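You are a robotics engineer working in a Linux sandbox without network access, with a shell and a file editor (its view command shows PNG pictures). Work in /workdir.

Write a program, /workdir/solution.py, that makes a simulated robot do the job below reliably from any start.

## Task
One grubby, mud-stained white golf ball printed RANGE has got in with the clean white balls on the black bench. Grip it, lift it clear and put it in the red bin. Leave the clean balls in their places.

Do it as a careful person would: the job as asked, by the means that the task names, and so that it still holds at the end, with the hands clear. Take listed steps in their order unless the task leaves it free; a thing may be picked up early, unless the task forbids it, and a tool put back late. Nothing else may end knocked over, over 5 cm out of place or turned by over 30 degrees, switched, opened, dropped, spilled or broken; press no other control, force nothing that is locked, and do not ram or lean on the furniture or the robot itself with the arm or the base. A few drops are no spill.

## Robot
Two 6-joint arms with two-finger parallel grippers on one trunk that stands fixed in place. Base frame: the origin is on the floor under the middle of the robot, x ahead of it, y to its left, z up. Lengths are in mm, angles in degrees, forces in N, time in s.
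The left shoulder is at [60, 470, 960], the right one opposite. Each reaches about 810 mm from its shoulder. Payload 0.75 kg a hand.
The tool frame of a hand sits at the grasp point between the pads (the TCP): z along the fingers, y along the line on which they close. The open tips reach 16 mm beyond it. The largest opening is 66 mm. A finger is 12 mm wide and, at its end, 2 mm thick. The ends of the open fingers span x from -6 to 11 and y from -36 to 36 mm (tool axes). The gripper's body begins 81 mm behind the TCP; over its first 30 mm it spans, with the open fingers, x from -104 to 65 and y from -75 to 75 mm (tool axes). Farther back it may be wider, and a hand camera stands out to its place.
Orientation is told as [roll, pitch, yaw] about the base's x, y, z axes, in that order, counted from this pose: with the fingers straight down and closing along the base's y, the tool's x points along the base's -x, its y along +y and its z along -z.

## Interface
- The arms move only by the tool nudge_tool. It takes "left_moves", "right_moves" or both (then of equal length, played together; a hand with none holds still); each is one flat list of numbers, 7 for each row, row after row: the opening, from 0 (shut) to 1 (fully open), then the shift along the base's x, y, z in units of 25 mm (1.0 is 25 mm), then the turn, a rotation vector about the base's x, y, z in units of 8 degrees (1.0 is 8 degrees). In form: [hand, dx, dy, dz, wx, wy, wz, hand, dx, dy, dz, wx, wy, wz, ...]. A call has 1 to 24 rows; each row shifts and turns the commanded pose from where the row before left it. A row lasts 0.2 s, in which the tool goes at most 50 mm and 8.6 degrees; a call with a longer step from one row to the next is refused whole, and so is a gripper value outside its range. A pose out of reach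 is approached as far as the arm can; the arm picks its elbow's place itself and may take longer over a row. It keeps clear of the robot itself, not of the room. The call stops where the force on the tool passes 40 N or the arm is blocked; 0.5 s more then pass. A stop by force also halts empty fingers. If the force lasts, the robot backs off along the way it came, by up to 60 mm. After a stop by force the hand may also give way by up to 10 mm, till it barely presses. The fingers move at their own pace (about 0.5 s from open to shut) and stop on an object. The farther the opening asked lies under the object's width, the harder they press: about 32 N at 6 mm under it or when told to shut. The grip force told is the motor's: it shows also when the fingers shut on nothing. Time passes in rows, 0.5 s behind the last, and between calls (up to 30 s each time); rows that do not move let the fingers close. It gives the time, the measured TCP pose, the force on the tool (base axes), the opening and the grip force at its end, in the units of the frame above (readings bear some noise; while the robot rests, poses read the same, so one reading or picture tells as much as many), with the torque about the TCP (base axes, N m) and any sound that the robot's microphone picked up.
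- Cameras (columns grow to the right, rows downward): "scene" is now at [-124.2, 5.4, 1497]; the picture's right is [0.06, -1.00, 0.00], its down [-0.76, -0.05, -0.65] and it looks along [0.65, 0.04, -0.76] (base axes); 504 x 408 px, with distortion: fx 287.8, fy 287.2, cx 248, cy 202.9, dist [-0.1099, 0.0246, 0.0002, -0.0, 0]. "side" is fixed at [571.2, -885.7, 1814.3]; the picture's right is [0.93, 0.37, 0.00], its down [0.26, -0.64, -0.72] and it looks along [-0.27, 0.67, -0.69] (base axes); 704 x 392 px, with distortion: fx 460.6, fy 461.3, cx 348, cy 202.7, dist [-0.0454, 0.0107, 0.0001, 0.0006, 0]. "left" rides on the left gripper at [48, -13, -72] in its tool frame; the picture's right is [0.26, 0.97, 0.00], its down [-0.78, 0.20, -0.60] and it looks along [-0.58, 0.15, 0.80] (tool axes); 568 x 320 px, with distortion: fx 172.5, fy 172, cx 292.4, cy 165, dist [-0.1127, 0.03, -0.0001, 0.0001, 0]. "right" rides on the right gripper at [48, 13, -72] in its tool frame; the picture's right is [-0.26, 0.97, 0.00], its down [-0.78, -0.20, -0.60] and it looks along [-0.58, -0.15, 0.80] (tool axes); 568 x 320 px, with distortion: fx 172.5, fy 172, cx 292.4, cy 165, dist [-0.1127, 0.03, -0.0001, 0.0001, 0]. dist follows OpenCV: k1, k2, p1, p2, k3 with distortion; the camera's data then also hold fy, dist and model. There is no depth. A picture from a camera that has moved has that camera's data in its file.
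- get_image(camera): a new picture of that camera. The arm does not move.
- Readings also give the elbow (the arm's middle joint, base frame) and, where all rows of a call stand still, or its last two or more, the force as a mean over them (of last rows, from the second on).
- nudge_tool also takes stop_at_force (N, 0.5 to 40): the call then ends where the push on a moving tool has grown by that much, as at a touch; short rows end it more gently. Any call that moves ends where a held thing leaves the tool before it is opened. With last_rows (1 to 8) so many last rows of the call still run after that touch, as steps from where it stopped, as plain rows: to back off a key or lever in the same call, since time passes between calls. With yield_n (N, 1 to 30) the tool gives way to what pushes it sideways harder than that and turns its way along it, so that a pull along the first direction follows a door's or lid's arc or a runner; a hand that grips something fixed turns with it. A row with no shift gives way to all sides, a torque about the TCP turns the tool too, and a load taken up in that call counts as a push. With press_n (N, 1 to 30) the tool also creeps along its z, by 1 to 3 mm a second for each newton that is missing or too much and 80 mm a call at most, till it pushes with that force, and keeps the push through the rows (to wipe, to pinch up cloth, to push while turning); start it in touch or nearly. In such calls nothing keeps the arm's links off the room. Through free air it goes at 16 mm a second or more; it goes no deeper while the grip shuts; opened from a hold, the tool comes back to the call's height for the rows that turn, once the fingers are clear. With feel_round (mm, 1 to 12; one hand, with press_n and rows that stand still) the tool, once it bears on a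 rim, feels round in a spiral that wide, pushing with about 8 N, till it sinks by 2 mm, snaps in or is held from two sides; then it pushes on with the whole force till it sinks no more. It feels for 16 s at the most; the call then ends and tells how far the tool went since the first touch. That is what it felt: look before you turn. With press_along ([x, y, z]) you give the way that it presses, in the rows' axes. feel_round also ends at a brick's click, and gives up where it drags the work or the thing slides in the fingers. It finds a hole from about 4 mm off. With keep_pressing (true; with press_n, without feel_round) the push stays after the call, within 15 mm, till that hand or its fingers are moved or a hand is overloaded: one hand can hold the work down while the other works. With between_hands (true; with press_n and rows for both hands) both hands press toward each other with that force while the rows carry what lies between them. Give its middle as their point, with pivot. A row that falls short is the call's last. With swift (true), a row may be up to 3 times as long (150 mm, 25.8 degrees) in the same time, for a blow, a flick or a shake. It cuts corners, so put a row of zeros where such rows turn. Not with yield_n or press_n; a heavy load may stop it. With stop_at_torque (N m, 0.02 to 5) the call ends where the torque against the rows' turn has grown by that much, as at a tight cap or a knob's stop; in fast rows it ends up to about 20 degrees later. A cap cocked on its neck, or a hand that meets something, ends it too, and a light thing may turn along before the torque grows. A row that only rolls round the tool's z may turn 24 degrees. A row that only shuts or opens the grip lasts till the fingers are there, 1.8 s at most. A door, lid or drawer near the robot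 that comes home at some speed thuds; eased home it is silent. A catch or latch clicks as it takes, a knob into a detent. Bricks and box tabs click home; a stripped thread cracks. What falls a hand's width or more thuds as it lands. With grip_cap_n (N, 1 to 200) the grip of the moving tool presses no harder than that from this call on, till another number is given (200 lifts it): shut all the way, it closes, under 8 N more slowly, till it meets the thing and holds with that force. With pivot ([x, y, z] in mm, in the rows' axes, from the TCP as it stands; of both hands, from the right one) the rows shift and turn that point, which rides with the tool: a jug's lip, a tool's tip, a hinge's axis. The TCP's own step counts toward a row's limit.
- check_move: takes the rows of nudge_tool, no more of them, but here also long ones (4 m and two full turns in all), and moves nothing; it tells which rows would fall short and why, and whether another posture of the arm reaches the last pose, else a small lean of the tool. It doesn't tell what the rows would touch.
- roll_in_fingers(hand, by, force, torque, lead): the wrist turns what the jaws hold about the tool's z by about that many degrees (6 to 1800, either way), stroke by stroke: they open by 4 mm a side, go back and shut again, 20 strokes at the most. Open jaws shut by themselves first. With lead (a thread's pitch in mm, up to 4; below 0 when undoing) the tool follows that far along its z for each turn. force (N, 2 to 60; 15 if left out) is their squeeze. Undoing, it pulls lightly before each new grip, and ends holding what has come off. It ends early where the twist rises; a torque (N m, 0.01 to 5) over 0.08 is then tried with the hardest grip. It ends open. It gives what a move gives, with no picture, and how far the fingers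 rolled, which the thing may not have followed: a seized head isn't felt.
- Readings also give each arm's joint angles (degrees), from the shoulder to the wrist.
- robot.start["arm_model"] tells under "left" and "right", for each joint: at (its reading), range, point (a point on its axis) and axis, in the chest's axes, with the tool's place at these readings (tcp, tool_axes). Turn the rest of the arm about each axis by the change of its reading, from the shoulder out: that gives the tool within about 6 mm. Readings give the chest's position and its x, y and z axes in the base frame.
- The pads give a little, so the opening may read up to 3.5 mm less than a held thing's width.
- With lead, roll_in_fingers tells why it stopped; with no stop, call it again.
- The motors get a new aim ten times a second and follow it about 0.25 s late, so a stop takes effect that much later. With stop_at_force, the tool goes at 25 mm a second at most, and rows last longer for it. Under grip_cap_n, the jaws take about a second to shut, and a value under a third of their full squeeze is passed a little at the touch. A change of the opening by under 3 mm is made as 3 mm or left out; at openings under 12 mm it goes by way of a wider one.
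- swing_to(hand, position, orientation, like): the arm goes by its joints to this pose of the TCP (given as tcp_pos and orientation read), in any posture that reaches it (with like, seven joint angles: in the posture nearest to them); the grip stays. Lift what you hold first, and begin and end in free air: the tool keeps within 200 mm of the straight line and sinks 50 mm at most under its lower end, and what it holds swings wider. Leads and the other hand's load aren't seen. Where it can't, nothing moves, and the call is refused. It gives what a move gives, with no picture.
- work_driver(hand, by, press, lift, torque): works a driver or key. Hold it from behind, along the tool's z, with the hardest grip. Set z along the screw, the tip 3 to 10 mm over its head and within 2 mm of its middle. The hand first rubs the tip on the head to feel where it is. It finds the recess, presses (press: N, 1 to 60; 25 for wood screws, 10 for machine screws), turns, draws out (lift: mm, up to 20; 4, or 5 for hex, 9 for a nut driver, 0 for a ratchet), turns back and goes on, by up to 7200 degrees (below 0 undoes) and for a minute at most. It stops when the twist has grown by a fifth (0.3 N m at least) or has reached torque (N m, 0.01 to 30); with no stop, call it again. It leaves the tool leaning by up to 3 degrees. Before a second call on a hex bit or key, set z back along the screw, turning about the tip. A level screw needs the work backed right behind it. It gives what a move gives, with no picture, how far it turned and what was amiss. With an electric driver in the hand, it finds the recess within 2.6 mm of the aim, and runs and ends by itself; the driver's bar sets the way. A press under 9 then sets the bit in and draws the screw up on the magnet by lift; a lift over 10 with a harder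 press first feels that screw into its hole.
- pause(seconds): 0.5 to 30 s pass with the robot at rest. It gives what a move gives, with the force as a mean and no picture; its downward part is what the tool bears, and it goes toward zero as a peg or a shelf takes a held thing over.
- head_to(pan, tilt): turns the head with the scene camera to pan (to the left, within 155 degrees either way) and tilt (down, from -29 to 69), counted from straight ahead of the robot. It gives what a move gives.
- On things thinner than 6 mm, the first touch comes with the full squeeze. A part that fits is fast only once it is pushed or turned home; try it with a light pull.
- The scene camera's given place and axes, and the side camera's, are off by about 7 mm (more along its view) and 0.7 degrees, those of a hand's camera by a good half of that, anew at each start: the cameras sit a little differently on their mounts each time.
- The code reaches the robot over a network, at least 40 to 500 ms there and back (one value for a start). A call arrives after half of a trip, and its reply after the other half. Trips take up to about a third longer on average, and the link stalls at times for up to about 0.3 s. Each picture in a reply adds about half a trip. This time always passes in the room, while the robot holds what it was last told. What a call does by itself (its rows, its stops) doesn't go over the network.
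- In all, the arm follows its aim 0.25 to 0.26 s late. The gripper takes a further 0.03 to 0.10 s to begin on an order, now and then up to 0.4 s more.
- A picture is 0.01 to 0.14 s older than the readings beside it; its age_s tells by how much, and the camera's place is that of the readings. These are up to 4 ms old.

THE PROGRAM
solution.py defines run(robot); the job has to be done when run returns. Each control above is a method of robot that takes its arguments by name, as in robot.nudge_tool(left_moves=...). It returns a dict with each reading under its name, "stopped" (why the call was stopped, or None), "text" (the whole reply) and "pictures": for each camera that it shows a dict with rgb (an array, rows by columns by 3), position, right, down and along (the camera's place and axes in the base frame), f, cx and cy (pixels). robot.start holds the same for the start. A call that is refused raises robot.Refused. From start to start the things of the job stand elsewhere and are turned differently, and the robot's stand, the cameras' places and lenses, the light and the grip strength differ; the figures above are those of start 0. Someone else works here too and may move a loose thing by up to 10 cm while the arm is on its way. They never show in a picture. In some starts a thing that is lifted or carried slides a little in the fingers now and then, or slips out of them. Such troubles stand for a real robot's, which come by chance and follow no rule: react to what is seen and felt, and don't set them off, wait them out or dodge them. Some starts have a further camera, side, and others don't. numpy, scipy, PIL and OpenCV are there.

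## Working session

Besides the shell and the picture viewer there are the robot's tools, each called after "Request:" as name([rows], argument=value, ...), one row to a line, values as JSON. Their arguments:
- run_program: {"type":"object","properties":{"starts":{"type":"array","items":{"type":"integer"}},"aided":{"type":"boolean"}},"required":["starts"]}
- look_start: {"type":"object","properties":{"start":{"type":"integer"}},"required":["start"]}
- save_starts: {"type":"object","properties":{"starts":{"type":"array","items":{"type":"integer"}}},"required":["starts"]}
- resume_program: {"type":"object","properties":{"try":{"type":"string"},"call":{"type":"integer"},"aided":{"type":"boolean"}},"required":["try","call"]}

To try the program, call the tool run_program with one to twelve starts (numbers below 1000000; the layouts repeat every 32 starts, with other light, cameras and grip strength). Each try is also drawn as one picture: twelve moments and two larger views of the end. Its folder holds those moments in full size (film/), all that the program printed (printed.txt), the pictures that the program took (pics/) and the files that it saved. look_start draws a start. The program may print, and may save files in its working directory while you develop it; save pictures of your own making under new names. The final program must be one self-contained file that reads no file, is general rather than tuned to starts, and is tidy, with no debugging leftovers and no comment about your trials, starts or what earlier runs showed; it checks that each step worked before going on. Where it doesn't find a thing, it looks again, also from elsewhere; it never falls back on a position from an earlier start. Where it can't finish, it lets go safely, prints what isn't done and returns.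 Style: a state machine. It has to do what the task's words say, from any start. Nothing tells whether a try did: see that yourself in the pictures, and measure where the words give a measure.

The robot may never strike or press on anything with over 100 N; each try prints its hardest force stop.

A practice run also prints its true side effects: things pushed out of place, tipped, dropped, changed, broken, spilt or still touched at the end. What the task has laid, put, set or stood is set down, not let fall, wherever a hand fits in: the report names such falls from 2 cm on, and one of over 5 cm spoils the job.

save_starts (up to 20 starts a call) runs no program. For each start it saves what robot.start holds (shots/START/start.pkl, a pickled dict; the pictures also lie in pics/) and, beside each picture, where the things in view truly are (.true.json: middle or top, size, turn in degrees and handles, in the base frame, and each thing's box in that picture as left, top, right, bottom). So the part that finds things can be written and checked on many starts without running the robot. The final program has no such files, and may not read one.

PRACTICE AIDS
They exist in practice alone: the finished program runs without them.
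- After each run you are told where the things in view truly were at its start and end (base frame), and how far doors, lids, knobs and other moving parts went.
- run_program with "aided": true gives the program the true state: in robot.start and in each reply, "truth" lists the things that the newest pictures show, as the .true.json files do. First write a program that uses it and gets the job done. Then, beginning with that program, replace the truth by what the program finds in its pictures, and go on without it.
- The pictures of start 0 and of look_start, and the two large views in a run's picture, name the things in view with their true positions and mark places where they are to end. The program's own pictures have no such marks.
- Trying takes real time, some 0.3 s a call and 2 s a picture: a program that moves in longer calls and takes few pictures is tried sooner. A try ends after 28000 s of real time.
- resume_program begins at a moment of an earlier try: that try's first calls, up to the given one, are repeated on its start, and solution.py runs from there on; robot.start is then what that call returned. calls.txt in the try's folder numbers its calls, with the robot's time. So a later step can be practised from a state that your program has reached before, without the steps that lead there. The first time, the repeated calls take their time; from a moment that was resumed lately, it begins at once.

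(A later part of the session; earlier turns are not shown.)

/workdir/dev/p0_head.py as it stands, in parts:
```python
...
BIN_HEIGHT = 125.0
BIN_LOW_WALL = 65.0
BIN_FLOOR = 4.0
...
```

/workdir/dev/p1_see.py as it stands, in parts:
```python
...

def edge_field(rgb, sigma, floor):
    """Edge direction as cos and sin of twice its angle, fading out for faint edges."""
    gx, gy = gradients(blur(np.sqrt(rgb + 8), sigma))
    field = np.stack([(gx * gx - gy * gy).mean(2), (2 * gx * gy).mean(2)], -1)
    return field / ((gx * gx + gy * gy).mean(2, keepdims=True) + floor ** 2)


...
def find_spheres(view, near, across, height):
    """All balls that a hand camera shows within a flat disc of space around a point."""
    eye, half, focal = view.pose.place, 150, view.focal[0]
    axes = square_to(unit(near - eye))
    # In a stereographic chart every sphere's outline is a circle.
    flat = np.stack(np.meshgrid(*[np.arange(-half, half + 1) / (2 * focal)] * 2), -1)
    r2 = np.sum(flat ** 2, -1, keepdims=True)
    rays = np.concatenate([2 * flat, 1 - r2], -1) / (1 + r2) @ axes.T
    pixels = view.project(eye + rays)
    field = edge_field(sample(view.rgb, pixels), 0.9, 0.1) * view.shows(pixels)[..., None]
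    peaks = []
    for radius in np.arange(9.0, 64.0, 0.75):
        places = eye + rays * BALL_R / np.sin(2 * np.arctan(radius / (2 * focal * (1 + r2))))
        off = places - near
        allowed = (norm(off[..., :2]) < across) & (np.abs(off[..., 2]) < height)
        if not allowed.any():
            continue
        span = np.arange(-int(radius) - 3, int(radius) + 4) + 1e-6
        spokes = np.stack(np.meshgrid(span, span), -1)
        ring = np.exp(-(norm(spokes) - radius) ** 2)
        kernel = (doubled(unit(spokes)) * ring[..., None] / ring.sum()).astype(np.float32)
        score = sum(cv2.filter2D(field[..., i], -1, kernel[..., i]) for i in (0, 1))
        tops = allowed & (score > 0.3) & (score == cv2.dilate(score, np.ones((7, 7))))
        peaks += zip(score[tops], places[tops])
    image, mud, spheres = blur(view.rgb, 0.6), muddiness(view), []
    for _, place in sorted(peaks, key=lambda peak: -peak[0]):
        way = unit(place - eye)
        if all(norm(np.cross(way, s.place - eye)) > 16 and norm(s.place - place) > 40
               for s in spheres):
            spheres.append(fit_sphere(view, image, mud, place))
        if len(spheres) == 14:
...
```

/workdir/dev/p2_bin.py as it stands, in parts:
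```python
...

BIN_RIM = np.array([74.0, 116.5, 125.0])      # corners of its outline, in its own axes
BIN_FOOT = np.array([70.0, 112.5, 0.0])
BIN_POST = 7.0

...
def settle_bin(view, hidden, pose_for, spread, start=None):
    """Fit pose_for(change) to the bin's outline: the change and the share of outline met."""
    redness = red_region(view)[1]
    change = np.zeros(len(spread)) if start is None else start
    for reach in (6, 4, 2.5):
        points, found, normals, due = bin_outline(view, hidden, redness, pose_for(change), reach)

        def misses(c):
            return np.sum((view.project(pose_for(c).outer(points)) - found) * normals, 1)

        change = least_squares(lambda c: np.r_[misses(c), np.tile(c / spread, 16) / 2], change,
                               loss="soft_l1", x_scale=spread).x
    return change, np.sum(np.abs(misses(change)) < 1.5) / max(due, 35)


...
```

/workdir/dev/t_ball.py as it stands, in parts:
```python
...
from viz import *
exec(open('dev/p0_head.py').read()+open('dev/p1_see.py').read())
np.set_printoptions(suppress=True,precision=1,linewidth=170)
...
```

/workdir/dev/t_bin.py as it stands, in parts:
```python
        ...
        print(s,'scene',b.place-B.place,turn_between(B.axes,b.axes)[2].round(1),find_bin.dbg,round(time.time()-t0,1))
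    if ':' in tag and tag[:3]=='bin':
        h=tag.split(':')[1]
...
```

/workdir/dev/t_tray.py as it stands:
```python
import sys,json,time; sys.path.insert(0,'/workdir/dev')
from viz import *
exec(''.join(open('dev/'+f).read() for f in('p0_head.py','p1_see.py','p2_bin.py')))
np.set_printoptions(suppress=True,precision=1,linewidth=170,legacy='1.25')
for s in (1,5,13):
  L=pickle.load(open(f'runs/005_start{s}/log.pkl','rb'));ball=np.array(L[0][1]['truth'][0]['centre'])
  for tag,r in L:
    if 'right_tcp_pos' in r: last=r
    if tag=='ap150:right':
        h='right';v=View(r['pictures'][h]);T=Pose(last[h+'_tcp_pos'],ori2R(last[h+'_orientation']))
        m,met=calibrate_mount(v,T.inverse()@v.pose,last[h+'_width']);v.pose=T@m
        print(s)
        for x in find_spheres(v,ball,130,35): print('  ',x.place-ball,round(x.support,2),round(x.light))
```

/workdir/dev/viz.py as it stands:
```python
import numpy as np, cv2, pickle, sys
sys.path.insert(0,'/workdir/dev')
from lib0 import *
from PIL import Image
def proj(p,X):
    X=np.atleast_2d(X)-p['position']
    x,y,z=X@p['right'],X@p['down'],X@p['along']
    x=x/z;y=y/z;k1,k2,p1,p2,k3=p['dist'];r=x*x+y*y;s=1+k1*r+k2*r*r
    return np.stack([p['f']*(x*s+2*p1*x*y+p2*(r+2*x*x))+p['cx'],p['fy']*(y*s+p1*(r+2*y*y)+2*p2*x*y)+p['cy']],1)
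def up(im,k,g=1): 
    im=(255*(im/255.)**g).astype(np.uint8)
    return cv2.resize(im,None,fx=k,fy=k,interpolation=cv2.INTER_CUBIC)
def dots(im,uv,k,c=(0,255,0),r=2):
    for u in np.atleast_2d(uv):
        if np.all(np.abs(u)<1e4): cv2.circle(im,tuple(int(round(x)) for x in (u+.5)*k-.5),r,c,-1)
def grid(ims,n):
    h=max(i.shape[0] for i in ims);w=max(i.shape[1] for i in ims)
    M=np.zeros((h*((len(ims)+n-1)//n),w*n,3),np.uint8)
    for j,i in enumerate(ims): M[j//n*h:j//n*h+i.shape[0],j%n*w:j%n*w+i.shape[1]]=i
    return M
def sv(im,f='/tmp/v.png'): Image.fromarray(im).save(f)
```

View /tmp/v.png

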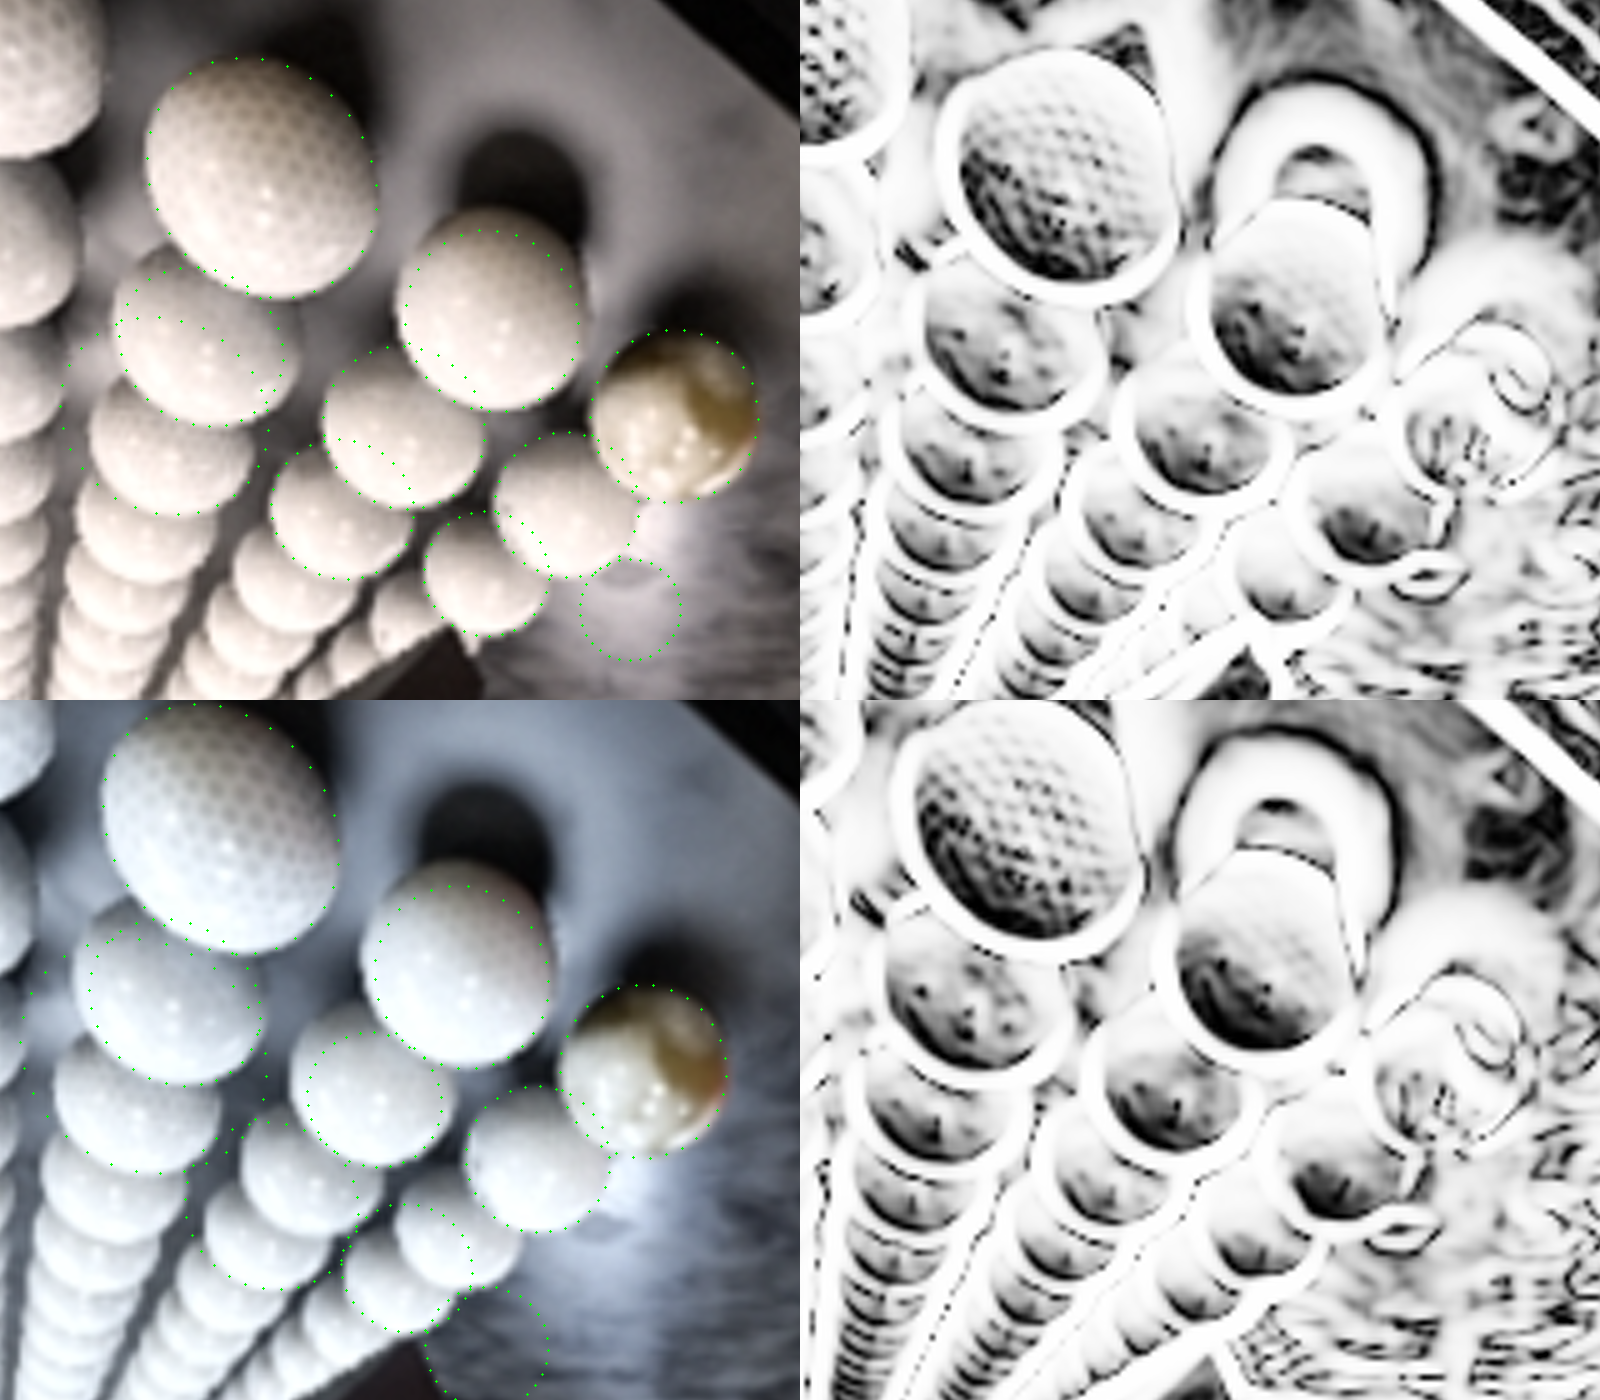

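```bash
cd /workdir; python3 - <<'E'
s=open('dev/p1_see.py').read()
s=s.replace('''def edge_field(rgb, sigma, floor):
    """Edge direction as cos and sin of twice its angle, fading out for faint edges."""''','''def edge_field(rgb, sigma, floor, window=1):
    """Edge direction as cos and sin of twice its angle; fades if faint or outdone nearby."""''')
s=s.replace('''    return field / ((gx * gx + gy * gy).mean(2, keepdims=True) + floor ** 2)''','''    strongest = cv2.dilate((gx * gx + gy * gy).mean(2), np.ones((window, window)))
    return field / (strongest[..., None] + floor ** 2)''')
s=s.replace("pixels), 0.9, 0.1)","pixels), 0.7, 0.25, 3)").replace("score > 0.3)","score > 0.2)")
open('dev/p1_see.py','w').write(s)
s=open('dev/p2_bin.py').read()
s=s.replace("[74.0, 116.5, 125.0]","[73.2, 115.8, 125.0]").replace("[70.0, 112.5, 0.0]","[69.8, 111.3, 0.0]").replace("BIN_POST = 7.0","BIN_POST = 9.0")
s=s.replace("np.tile(c / spread, 16) / 2]","np.tile(c / spread, 16) / 4]")
open('dev/p2_bin.py','w').write(s)
E
sed -i 's/BIN_LOW_WALL = 65.0/BIN_LOW_WALL = 68.0/' dev/p0_head.py
python3 dev/t_tray.py;  sed -i "s/tag\[:3\]=='bin'/tag[:3] in('ap1','ap9','bin')/" dev/t_bin.py; python3 dev/t_bin.py | head -54
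```

```text
1
   [  5.2 -99.5   2. ] 0.92 151
   [ 20.3 -41.8 -10.9] 0.6 183
   [3.1 4.1 3. ] 0.74 91
   [55.   5.2  4. ] 0.69 188
   [ 98.7 -33.4 -23.6] 0.5 198
   [107.5   6.4   5.4] 0.71 181
   [-27.2 -49.4   0.7] 0.43 39
   [ 55.8 -98.6   3.5] 0.72 175
   [102.8 -46.6   6.6] 0.78 186
   [11.  51.7 13.8] 0.51 70
5
   [   1.1 -105.5   -5.4] 0.9 160
   [ -0.9 -54.   -5.4] 0.89 164
   [ 0.6 -1.4 -9. ] 0.82 95
   [ 52.9 -52.9  -8.1] 0.72 199
   [49.9 -2.2 -8.3] 0.69 196
   [ 99.7 -53.3  -6.6] 0.74 190
   [118.6  23.   21.8] 0.5 75
   [102.8  -1.   -9.9] 0.76 192
   [  50.5 -104.8   -4.9] 0.71 182
   [-16.2  98.3  -9.2] 0.44 62
   [-40.9 -59.3   2.6] 0.43 58
   [-53.1  46.8  19. ] 0.43 41
13
   [   0.3 -100.4    0.6] 0.76 138
   [ 18.1 -42.7 -13.2] 0.58 167
   [ 52.8 -49.3   1.6] 0.65 171
   [55.9  3.2  0.4] 0.65 169
   [ 4.4  4.  -0.8] 0.69 84
   [ 97.1 -51.3   5.2] 0.76 165
   [  50.3 -100.9    1.6] 0.79 156
   [105.2   1.3   2.5] 0.67 165
   [-13.6 106.1 -29. ] 0.44 26
   [-33.  -54.5  20.8] 0.4 59
   [117.6  24.8  37. ] 0.49 62
   [ 3.3 41.5 22.2] 0.47 45
1 scene [-5.7  8.9  2.7] 0.5 (0.98, 0.94, 2.7) 0.3
  tray  [ 0.9 -0.4  1.9] [-1.   1.1 -1.2] [0.2 1.7 0.9] 6
  tray  [ 0.7 -0.1  2.9] [-0.8  0.8 -1. ] [0.3 1.4 0.7] 7
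   right [-6.7  8.7  2.5] [-1.2  0.3 -0.5] [0.7 1.1 0.3] (0.99, 1.0) 0.98 0.1
   right [-7.2  3.1  3.2] [-1.3  0.2 -1. ] [-0.   1.5  0.8] (0.96, 1.0) 0.85 0.1
   right [-1.4 -4.6  3.7] [-2.  -0.2 -2.5] [ 2.6 -0.6  1.9] (0.97, 0.89) 0.97 0.1
   left [-5.8  0.6  1. ] [ 3.9 -2.6 -1.4] [-4.2  0.2  2.5] (0.84, 0.79) 0.96 0.1
   left [0.7 4.1 1.7] [ 3.8 -3.  -1.5] [-2.9 -3.   3. ] (0.99, 0.85) 0.9 0.1
   left [-0.7  4.1  2.1] [ 4.4 -3.6 -1. ] [-3.7  3.4  2.8] (0.95, 0.71) 0.85 0.2
3 scene [-12.3   6.9  -4.8] -0.1 (0.95, 0.89, -4.8) 0.4
  tray  [-0.9  2.7  6. ] [-3.3  2.3  0.5] [-0.4  3.8 -1.2] 7
  tray  [-0.6  2.3  7.7] [-3.1  1.6  0.6] [-0.1  3.3 -1.5] 7
   right [-9.4 14.2 -3.2] [-3.7  1.8  1.4] [ 0.5  4.  -1.5] (0.97, 0.98) 0.96 0.1
   right [-5.3  5.4  4.3] [-3.9  0.7  0.2] [-1.2  3.6 -0.8] (0.97, 0.76) 0.9 0.1
   right [-13.9   6.9   2.2] [-3.8  2.4  1.1] [ 3.3  3.1 -1.2] (0.99, 0.85) 0.97 0.1
   left [-2.6 -6.2  2.7] [ 2.  -0.9 -5.6] [-0.6  0.6  5.9] (0.97, 0.99) 0.83 0.1
   left [-1.7 -4.7  2.7] [ 2.2 -1.2 -5.8] [-0.7  0.1  6.3] (0.99, 0.83) 0.96 0.1
   left [-1.2 -2.9  1.1] [ 3.9 -1.1 -5.5] [0.2 2.5 6.4] (0.98, 0.97) 0.92 0.1
4 scene [ 1.9  5.3 -2.7] 1.3 (0.98, 0.88, -2.7) 0.4
  tray  [ 1.5  3.7 -5.5] [ 3.9  2.1 -1.4] [-2.5 -1.4  3.5] 8
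  tray  [ 0.7  4.5 -3.5] [ 3.9  1.6 -1.6] [-2.1 -1.7  3.6] 7
   right [-2.5 11.8  1.5] [3.5 3.2 1.5] [-4.6 -1.8 -0.3] (0.77, 0.99) 0.83 0.1
   right [-5.   5.1 -3.4] [3.  3.9 1.7] [-2.9 -4.3 -0.1] (0.97, 0.97) 0.83 0.1
   right [-5.   6.4 -5. ] [3.9 5.3 0.8] [-5.4  3.5  1.4] (0.95, 0.98) 0.99 0.1
   left [3.9 0.6 0. ] [-2.2  0.5  1.8] [ 1.4 -1.2 -2.3] (0.98, 0.95) 0.97 0.1
   left [ 8.6 -2.  -2.2] [-2.9 -1.7 -0.5] [ 3.  -1.5  0.1] (0.98, 0.85) 0.78 0.1
   left [ 1.   3.2 -1.2] [-1.3  0.6  2.4] [ 0.  -0.7 -2.8] (0.99, 0.93) 0.97 0.1
5 scene [-7.5 -0.2  0.4] 1.0 (0.99, 0.91, 0.4) 0.3
  tray  [ 2.1 -0.1 -4.3] [ 1.5 -1.2 -0.6] [ 0.6 -1.8  0.9] 8
  tray  [ 1.8 -0.6 -3.6] [ 1.3 -1.3 -0.6] [ 0.7 -1.7  0.7] 8
   right [ 0.1 -2.   1.5] [ 2.1 -1.1  0.3] [-0.6 -2.3 -0.1] (0.98, 0.99) 0.96 0.1
   right [-2.3 -5.9 -3.4] [ 1.5 -0.2  0.2] [ 0.3 -1.5  0.1] (0.97, 0.8) 0.88 0.1
   right (0.96, 0.65) 0.95 0.1
   left [-0.3  3.7  1.6] [ 1.8 -3.4  4.1] [-4.6 -1.  -3. ] (0.94, 0.91) 0.95 0.1
   left [-2.9  5.9  1.4] [ 1.8 -2.3  3.6] [-2.5 -3.  -2.5] (0.98, 0.85) 0.92 0.1
   left [-2.5  3.3  2.5] [ 1.3 -2.6  3.7] [-3.4  2.1 -2.5] (0.97, 0.96) 0.94 0.1
6 scene [ 5.8 14.4  9.4] -1.9 (0.96, 0.95, 9.4) 0.3
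  tray  [0.4 1.5 0.9] [ 0.3  1.9 -2.1] [-0.5  1.3  2.4] 8
  tray  [-0.4  1.7  2.2] [ 0.3  1.7 -2. ] [-0.4  1.2  2.3] 7
   right [ 5.  14.2  9.1] [ 1.  -0.1 -1.6] [-0.2 -0.8  1.7] (0.88, 1.0) 0.97 0.1
   right [ 1.6 -0.4 11.3] [ 1.7  0.9 -4.1] [ 0.3 -0.8  4.4] (0.97, 0.9) 0.91 0.1
   right [-1.1 -0.6  4.5] [ 0.   1.3 -3.5] [0.8 0.5 3.6] (0.98, 1.0) 0.91 0.1
   left [-7.5 -3.3  6.5] [ 0.7 -1.2 -2.8] [-0.6 -0.5  3. ] (0.96, 0.94) 0.97 0.1
   left [-1.5 -3.4  4.9] [ 1.  -3.3 -3.7] [ 0.3 -2.4  4.4] (0.97, 0.74) 0.97 0.1
   left [1.  2.9 3. ] [ 3.  -3.5 -3.2] [-2.8  1.7  4.5] (0.99, 0.83) 0.96 0.1
8 scene [ 4.9 -3.6  4.7] -0.7 (0.99, 0.89, 4.7) 0.3
  tray  [ 1.4 -1.7  2.6] [-2.2  1.4 -1.2] [0.6 2.7 0.5] 8
  tray  [ 2.  -2.2  3.9] [-2.2  0.9 -0.8] [ 0.7  2.4 -0.1] 7
   right [-5.6  1.4  4.4] [-2.1 -1.1 -2.1] [2.7 0.9 1.5] (0.92, 0.74) 0.91 0.1
   right [ 5.8 -6.7  3.6] [-3.3 -2.3 -4.9] [3.2 4.4 3.4] (0.97, 0.88) 0.83 0.1
   right [ 4.7 -3.7  4.1] [-2.6 -2.3 -3.3] [ 3.3 -2.8  2. ] (0.92, 0.78) 0.95 0.1
   left [-2.9  2.8  1.4] [-0.3 -2.3 -2.4] [-0.8 -1.8  2.7] (0.94, 0.96) 0.79 0.1
   left [ 3.   5.1 -0.3] [ 0.9 -3.8 -2.9] [-0.  -3.   3.8] (0.97, 0.88) 0.94 0.1
   left [ 7.4 -0.8  2.8] [ 2.8 -6.1 -2.8] [-5.1  1.8  4.8] (0.96, 0.83) 0.81 0.1
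```

```bash
cd /workdir && ls -la . dev runs | head -100 && cat dev/p0_head.py dev/p1_see.py
```

```text
.:
total 32
drwxr-xr-x  7 agent agent 4096 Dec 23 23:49 .
drwxr-xr-x 22 root  root  4096 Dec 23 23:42 ..
drwxr-xr-x  2 agent agent 4096 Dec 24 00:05 dev
drwxr-xr-x  2 agent agent 4096 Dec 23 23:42 pics
drwxr-xr-x 20 agent agent 4096 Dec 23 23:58 runs
drwxr-xr-x 22 agent agent 4096 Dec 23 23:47 shots
-rw-r--r--  1 agent agent 2877 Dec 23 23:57 solution.py
drwxr-xr-x  3 agent agent 4096 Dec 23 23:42 start0

dev:
total 76
drwxr-xr-x 2 agent agent  4096 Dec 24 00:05 .
drwxr-xr-x 7 agent agent  4096 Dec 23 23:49 ..
-rw-r--r-- 1 agent agent  2844 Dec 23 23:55 feas.py
-rw-r--r-- 1 agent agent  1114 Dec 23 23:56 fing.pkl
-rw-r--r-- 1 agent agent  4591 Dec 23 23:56 fing.py
-rw-r--r-- 1 agent agent  1835 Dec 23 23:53 lib0.py
-rw-r--r-- 1 agent agent  4060 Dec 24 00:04 p0_head.py
-rw-r--r-- 1 agent agent 11580 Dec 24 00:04 p1_see.py
-rw-r--r-- 1 agent agent  9419 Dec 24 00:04 p2_bin.py
-rw-r--r-- 1 agent agent  1391 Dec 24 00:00 t_ball.py
-rw-r--r-- 1 agent agent  2094 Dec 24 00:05 t_bin.py
-rw-r--r-- 1 agent agent  1554 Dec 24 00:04 t_shape.py
-rw-r--r-- 1 agent agent   737 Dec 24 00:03 t_tray.py
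-rw-r--r-- 1 agent agent   979 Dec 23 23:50 viz.py

runs:
total 80
drwxr-xr-x 20 agent agent 4096 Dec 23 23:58 .
drwxr-xr-x  7 agent agent 4096 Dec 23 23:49 ..
drwxr-xr-x  4 agent agent 4096 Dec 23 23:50 002_start0
drwxr-xr-x  4 agent agent 4096 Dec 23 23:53 003_start2
drwxr-xr-x  4 agent agent 4096 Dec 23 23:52 003_start3
drwxr-xr-x  4 agent agent 4096 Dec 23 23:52 003_start5
drwxr-xr-x  4 agent agent 4096 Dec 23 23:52 003_start9
drwxr-xr-x  4 agent agent 4096 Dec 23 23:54 004_start5
drwxr-xr-x  4 agent agent 4096 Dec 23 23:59 005_start1
drwxr-xr-x  4 agent agent 4096 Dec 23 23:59 005_start10
drwxr-xr-x  4 agent agent 4096 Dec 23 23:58 005_start12
drwxr-xr-x  4 agent agent 4096 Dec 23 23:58 005_start13
drwxr-xr-x  4 agent agent 4096 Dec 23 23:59 005_start15
drwxr-xr-x  4 agent agent 4096 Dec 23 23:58 005_start16
drwxr-xr-x  4 agent agent 4096 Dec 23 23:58 005_start18
drwxr-xr-x  4 agent agent 4096 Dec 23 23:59 005_start3
drwxr-xr-x  4 agent agent 4096 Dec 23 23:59 005_start4
drwxr-xr-x  4 agent agent 4096 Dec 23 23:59 005_start5
drwxr-xr-x  4 agent agent 4096 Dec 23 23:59 005_start6
drwxr-xr-x  4 agent agent 4096 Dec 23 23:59 005_start8
"""Take the mud-stained golf ball out of the clean ones and set it down in the red bin.

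The head camera finds the ball and the bin roughly. The hand cameras, calibrated on their
own fingers, guide the last centimetres. Where the arm that reaches the ball cannot reach
the floor of the bin, the ball is passed to the other hand. Lengths are in mm, angles in
degrees.
"""
import cv2
import numpy as np
from scipy.ndimage import map_coordinates, maximum_filter
from scipy.optimize import least_squares
from scipy.spatial.transform import Rotation

# The workplace.
BENCH_Z = 900.0
TRAY_Z = 926.0
BALL_R = 21.35
TRAY_BALL_Z = 945.0
TRAY_PITCH = 51.35
BIN_HALF = np.array([75.0, 117.5])      # in the bin's own axes; the low wall is at -y
BIN_HEIGHT = 125.0
BIN_LOW_WALL = 68.0
BIN_FLOOR = 4.0

# The robot.
SHOULDER = {"left": np.array([60.0, 470.0, 960.0]), "right": np.array([60.0, -470.0, 960.0])}
UPPER_ARM, FOREARM, WRIST_TO_TCP = 305.8, 300.0, 200.0
FULL_OPENING = 66.0
FINGERS_DOWN = np.diag([-1.0, 1.0, -1.0])
UP = np.array([0.0, 0.0, 1.0])
# Straight edges of a finger (tool axes, y counted from its tip's inner face).
FINGER_EDGES = np.array([[[-3.48, 0.41, 12.0], [-23.18, 5.88, -42.0]],
                         [[-0.18, 2.35, -6.0], [-15.7, 6.68, -49.0]],
                         [[8.22, 4.27, 13.0], [15.78, 20.04, -24.0]],
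                         [[-15.0, 7.33, -55.09], [4.0, 7.41, -55.17]]])


# --------------------------------------------------------------------------- geometry

def norm(v):
    return np.linalg.norm(v, axis=-1)


def unit(v):
    return v / norm(v)[..., None]


def turn(rotvec):
    return Rotation.from_rotvec(rotvec, degrees=True).as_matrix()


def turn_between(start, end):
    return Rotation.from_matrix(end @ np.swapaxes(start, -1, -2)).as_rotvec(degrees=True)


def lean(azimuth, tilt, roll):
    """Tool axes with the fingers tilted from straight down toward an azimuth."""
    angles = np.stack(np.broadcast_arrays(azimuth, -np.asarray(tilt), roll), -1)
    return Rotation.from_euler("ZYZ", angles, degrees=True).as_matrix() @ FINGERS_DOWN


def bearing(side, point):
    """Azimuth of a point as seen from a shoulder."""
    way = point - SHOULDER[side]
    return np.degrees(np.arctan2(way[..., 1], way[..., 0]))


def circle(count):
    angle = np.linspace(0, 2 * np.pi, count, endpoint=False)
    return np.stack([np.cos(angle), np.sin(angle)], -1)


def climb(score, mean, spread, rounds, count):
    """Cross-entropy search for the best of score(samples); gives that sample and its score."""
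    rng = np.random.default_rng(0)
    best, best_score = np.array(mean, float), -np.inf
    mean, cov = best, np.diag(np.square(spread, dtype=float))
    for _ in range(rounds):
        samples = np.vstack([best, rng.multivariate_normal(mean, cov, count)])
        scores = score(samples)
        order = np.argsort(-scores)
        best, best_score = samples[order[0]], scores[order[0]]
        elite = samples[order[:max(count // 10, 8)]]
        cov = 0.2 * cov + 0.8 * (elite - mean).T @ (elite - mean) / len(elite)
        mean = elite.mean(0)
    return best, best_score


def box_distance(points, middle, half):
    x, y, z = (np.abs(points[..., i] - middle[i]) - half[i] for i in range(3))
    outside = np.sqrt(np.maximum(x, 0) ** 2 + np.maximum(y, 0) ** 2 + np.maximum(z, 0) ** 2)
    return outside + np.minimum(np.maximum(np.maximum(x, y), z), 0)


class Pose:
    """A place and three axes (the columns of a rotation)."""

    def __init__(self, place=(0, 0, 0), axes=np.eye(3)):
        self.place, self.axes = np.array(place, float), axes

    def __matmul__(self, other):
        return Pose(self.outer(other.place), self.axes @ other.axes)

    def inverse(self):
        return Pose(-self.place @ self.axes, self.axes.T)

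    def outer(self, points):
        return points @ self.axes.T + self.place

    def inner(self, points):
        return (points - self.place) @ self.axes

    def moved(self, shift, rotvec=(0, 0, 0)):
        return Pose(self.place + shift, turn(rotvec) @ self.axes)


# --------------------------------------------------------------------------- pictures

class View:
    """A picture with its lens and the pose of its camera."""

    def __init__(self, picture):
        self.rgb = picture["rgb"].astype(np.float32)
        self.size = np.array(self.rgb.shape[1::-1])
        self.focal = np.array([picture["f"], picture.get("fy", picture["f"])])
        self.centre = np.array([picture["cx"], picture["cy"]])
        self.k1, self.k2 = picture.get("dist", (0, 0))[:2]
        axes = np.column_stack([picture[name] for name in ("right", "down", "along")])
        self.pose = Pose(picture["position"], Rotation.from_matrix(axes).as_matrix())

    def stretch(self, flat):
        r2 = np.sum(flat ** 2, -1, keepdims=True)
        return 1 + self.k1 * r2 + self.k2 * r2 ** 2

    def project(self, points, pose=None):
        local = (pose or self.pose).inner(points)
        flat = local[..., :2] / np.maximum(local[..., 2:], 0.1 * norm(local)[..., None])
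        return flat * self.stretch(flat) * self.focal + self.centre

    def rays(self, pixels, pose=None):
        seen = flat = (pixels - self.centre) / self.focal
        for _ in range(12):
            flat = 0.3 * flat + 0.7 * seen / self.stretch(flat)
        local = np.concatenate([flat, np.ones_like(flat[..., :1])], -1)
        return unit(local) @ (pose or self.pose).axes.T

    def on_level(self, pixels, height):
        rays = self.rays(pixels)
        reach = (height - self.pose.place[2]) / np.minimum(rays[..., 2:], -1e-3)
        return self.pose.place + rays * reach

    def shows(self, pixels, margin=2):
        return np.all((pixels >= margin) & (pixels <= self.size - 1 - margin), -1)

    def pixel_grid(self, step=1):
        return np.stack(np.meshgrid(*(np.arange(0.0, n, step) for n in self.size)), -1)


def blur(image, sigma):
    return cv2.GaussianBlur(image, (0, 0), sigma)


def sample(image, pixels):
    if image.ndim == 3:
        return np.stack([sample(image[..., i], pixels) for i in range(image.shape[2])], -1)
    return map_coordinates(image, [pixels[..., 1], pixels[..., 0]], order=1, mode="nearest")


def gradients(image):
    return cv2.Scharr(image, -1, 1, 0) / 32, cv2.Scharr(image, -1, 0, 1) / 32


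def edge_field(rgb, sigma, floor, window=1):
    """Edge direction as cos and sin of twice its angle; fades if faint or outdone nearby."""
    gx, gy = gradients(blur(np.sqrt(rgb + 8), sigma))
    field = np.stack([(gx * gx - gy * gy).mean(2), (2 * gx * gy).mean(2)], -1)
    strongest = cv2.dilate((gx * gx + gy * gy).mean(2), np.ones((window, window)))
    return field / (strongest[..., None] + floor ** 2)


def doubled(normals):
    x, y = normals[..., 0], normals[..., 1]
    return np.stack([x * x - y * y, 2 * x * y], -1)


def nearest_edges(image, pixels, normals, reach):
    """The steepest edge within reach along each normal: its pixel and its strength."""
    steps = np.arange(-reach - 0.75, reach + 0.76, 0.25)
    profile = np.atleast_3d(sample(image, pixels[:, None] + normals[:, None] * steps[:, None]))
    slope = norm(profile[:, 6:] - profile[:, :-6])
    peak = slope.argmax(1)
    inside = (peak > 0) & (peak < slope.shape[1] - 1)
    return pixels + normals * steps[3:-3][peak, None], slope.max(1) * inside


def outline_normals(view, points, ways, pose=None):
    pixels = view.project(points, pose)
    tangents = unit(view.project(points + 0.1 * ways, pose) - pixels)
    return pixels, tangents[..., ::-1] * [1, -1]


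def calibrate_mount(view, mount, opening):
    """A hand camera's pose in the tool's axes, from the fingers; and the share of edges met."""
    share = np.linspace(0, 1, 12)[:, None]
    one = np.concatenate([a + (b - a) * share for a, b in FINGER_EDGES]) + [0, opening / 2, 0]
    way = np.repeat(unit(FINGER_EDGES[:, 1] - FINGER_EDGES[:, 0]), len(share), 0)
    points, ways = np.vstack([one, one * [1, -1, 1]]), np.vstack([way, way * [1, -1, 1]])
    field = edge_field(view.rgb, 2.0, 0.08)

    def match(shifts):
        pixels, normals = outline_normals(view, points - shifts[:, None], ways, mount)
        return (np.sum(sample(field, pixels) * doubled(normals), -1) * view.shows(pixels)).mean(1)

    grid = np.stack(np.meshgrid(*[np.arange(-12, 12.1, 1.2)] * 3), -1).reshape(-1, 3)
    change = np.r_[climb(match, grid[match(grid).argmax()], [0.8] * 3, 3, 100)[0], 0, 0, 0]
    image = blur(view.rgb, 0.8)
    for reach in (4, 2):
        pixels, normals = outline_normals(view, points, ways, mount.moved(change[:3], change[3:]))
        found, strength = nearest_edges(image, pixels, normals, reach)
        used = (strength > 5) & view.shows(pixels, 4)

        def misses(c):
            off = view.project(points, mount.moved(c[:3], c[3:])) - found
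            return np.r_[np.sum(off * normals, 1)[used], c[:3] / 10, c[3:] / 0.5]

        change = least_squares(misses, change, loss="soft_l1", f_scale=0.4).x
    met = np.sum(np.abs(misses(change)[:-6]) < 0.7) / len(points)
    return mount.moved(change[:3], change[3:]), met


# --------------------------------------------------------------------------- seeing balls

def muddiness(view):
    """How far each pixel leans to olive brown, against the colour of the clean whites."""
    rgb = blur(view.rgb, 0.7)
    darkest = rgb.min(2)
    unclipped = rgb.max(2) < 245
    white = np.median(rgb[unclipped & (darkest >= np.percentile(darkest[unclipped], 94))], 0)
    red, green, blue = np.moveaxis(rgb * white.mean() / white, 2, 0)
    return (np.minimum(red, green) - blue - np.maximum(red - 1.35 * green, 0)) / (green + 25)


def stain_candidates(view):
    """Ball-sized brown spots on the bench, the likeliest first: (place, contrast)."""
    mud, pixels = muddiness(view), view.pixel_grid()
    places = view.on_level(pixels, TRAY_BALL_Z)
    core = blur(mud, 1.8)
    on_bench = (places[..., 0] > 200) & (places[..., 0] < 1000) & (np.abs(places[..., 1]) < 950)
    found = []
    for row, column in np.argwhere((core == maximum_filter(core, 7)) & on_bench & (core > 0.03)):
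        pixel, place = pixels[row, column], places[row, column]
        radius = view.focal[0] * BALL_R / view.pose.inner(place)[2]
        around = sample(mud, pixel + circle(32) * 1.9 * radius)
        contrast = core[row, column] - max(np.percentile(around, 85), 0)
        if contrast > 0.03:
            found.append((place, contrast))
    return sorted(found, key=lambda item: -item[1])


class Sphere:
    """A ball's outline in a picture: its centre, the share of the outline met, its colour."""

    def __init__(self, place, support, mud, light):
        self.place, self.support, self.mud, self.light = place, support, mud, light


def square_to(way):
    """Axes whose z points the given way."""
    first = unit(np.cross(np.eye(3)[np.abs(way).argmin()], way))
    return np.column_stack([first, np.cross(way, first), way])


def ball_outline(view, place, count, size=1.0):
    way = place - view.pose.place
    radius = size * BALL_R / np.sqrt(max(1 - (BALL_R / norm(way)) ** 2, 0.1))
    return view.project(place + radius * circle(count) @ square_to(unit(way))[:, :2].T)


def fit_sphere(view, image, mud, place):
    """Settle a ball's outline on the edges near a first guess."""
    eye = view.pose.place
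    for reach in (2.5, 1.5):
        pixels = ball_outline(view, place, 72)
        normals = unit(ball_outline(view, place, 72, 1.05) - pixels)
        found, strength = nearest_edges(image, pixels, normals, reach)
        weight = np.minimum(strength / 25, 1) * (strength > 7) * view.shows(pixels)
        rays = view.rays(found)

        def misses(centre):
            way = centre - eye
            return (norm(np.cross(rays, way)) - BALL_R) * view.focal[0] / norm(way)

        place = least_squares(lambda c, guess: np.r_[misses(c) * weight, (c - guess) / 100],
                              place, args=(place,), loss="cauchy", f_scale=0.4, max_nfev=15).x
    support = np.mean((weight > 0) & (np.abs(misses(place)) < 0.7))
    inner = np.vstack([ball_outline(view, place, 8 * n, 0.2 * n) for n in (1, 2, 3, 4)])
    return Sphere(place, support, np.percentile(sample(mud, inner), 80),
                  np.percentile(sample(image, inner).mean(1), 25))


def find_spheres(view, near, across, height):
    """All balls that a hand camera shows within a flat disc of space around a point."""
    eye, half, focal = view.pose.place, 150, view.focal[0]
    axes = square_to(unit(near - eye))
    # In a stereographic chart every sphere's outline is a circle.
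    flat = np.stack(np.meshgrid(*[np.arange(-half, half + 1) / (2 * focal)] * 2), -1)
    r2 = np.sum(flat ** 2, -1, keepdims=True)
    rays = np.concatenate([2 * flat, 1 - r2], -1) / (1 + r2) @ axes.T
    pixels = view.project(eye + rays)
    field = edge_field(sample(view.rgb, pixels), 0.7, 0.25, 3) * view.shows(pixels)[..., None]
    peaks = []
    for radius in np.arange(9.0, 64.0, 0.75):
        places = eye + rays * BALL_R / np.sin(2 * np.arctan(radius / (2 * focal * (1 + r2))))
        off = places - near
        allowed = (norm(off[..., :2]) < across) & (np.abs(off[..., 2]) < height)
        if not allowed.any():
            continue
        span = np.arange(-int(radius) - 3, int(radius) + 4) + 1e-6
        spokes = np.stack(np.meshgrid(span, span), -1)
        ring = np.exp(-(norm(spokes) - radius) ** 2)
        kernel = (doubled(unit(spokes)) * ring[..., None] / ring.sum()).astype(np.float32)
        score = sum(cv2.filter2D(field[..., i], -1, kernel[..., i]) for i in (0, 1))
        tops = allowed & (score > 0.2) & (score == cv2.dilate(score, np.ones((7, 7))))
        peaks += zip(score[tops], places[tops])
    image, mud, spheres = blur(view.rgb, 0.6), muddiness(view), []
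    for _, place in sorted(peaks, key=lambda peak: -peak[0]):
        way = unit(place - eye)
        if all(norm(np.cross(way, s.place - eye)) > 16 and norm(s.place - place) > 40
               for s in spheres):
            spheres.append(fit_sphere(view, image, mud, place))
        if len(spheres) == 14:
            break
    return [sphere for sphere in spheres if sphere.support > 0.4]


def fit_tray(view, spheres):
    """The tray's grid through the balls seen: its pose and the cells they take, or None."""
    if len(spheres) < 4:
        return None
    places = np.array([sphere.place for sphere in spheres])
    rays = unit(places - view.pose.place)

    def cells_of(grid):
        return np.round(grid.inner(places) / TRAY_PITCH) * [1, 1, 0]

    def misses(grid, cells):
        off = grid.outer(cells * TRAY_PITCH) - places
        return off - 0.85 * rays * np.sum(off * rays, 1, keepdims=True)  # depth is less sure

    def settle(grid):
        for limit in (8, 4, 2.5):
            cells = cells_of(grid)
            used = norm(misses(grid, cells)) < limit
            change = least_squares(
                lambda c: np.r_[misses(grid.moved(c[:3], c[3:]), cells)[used].ravel(), c / 10],
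                np.zeros(6), loss="soft_l1", f_scale=0.6, max_nfev=6).x
            grid = grid.moved(change[:3], change[3:])
        return grid, cells[norm(misses(grid, cells)) < 2]

    ways = [(a, b - a) for i, a in enumerate(places) for b in places[i + 1:]
            if abs(norm(b - a) - TRAY_PITCH) < 6]
    fits = [settle(Pose(a, turn(UP * np.degrees(np.arctan2(way[1], way[0])))))
            for a, way in ways[:5]]
    fits = [(grid, cells) for grid, cells in fits
            if len(cells) >= 4 and np.ptp(cells[:, :2], axis=0).min() > 0 and grid.axes[2, 2] > 0.98]
    return max(fits, key=lambda fit: len(fit[1]), default=None)
```

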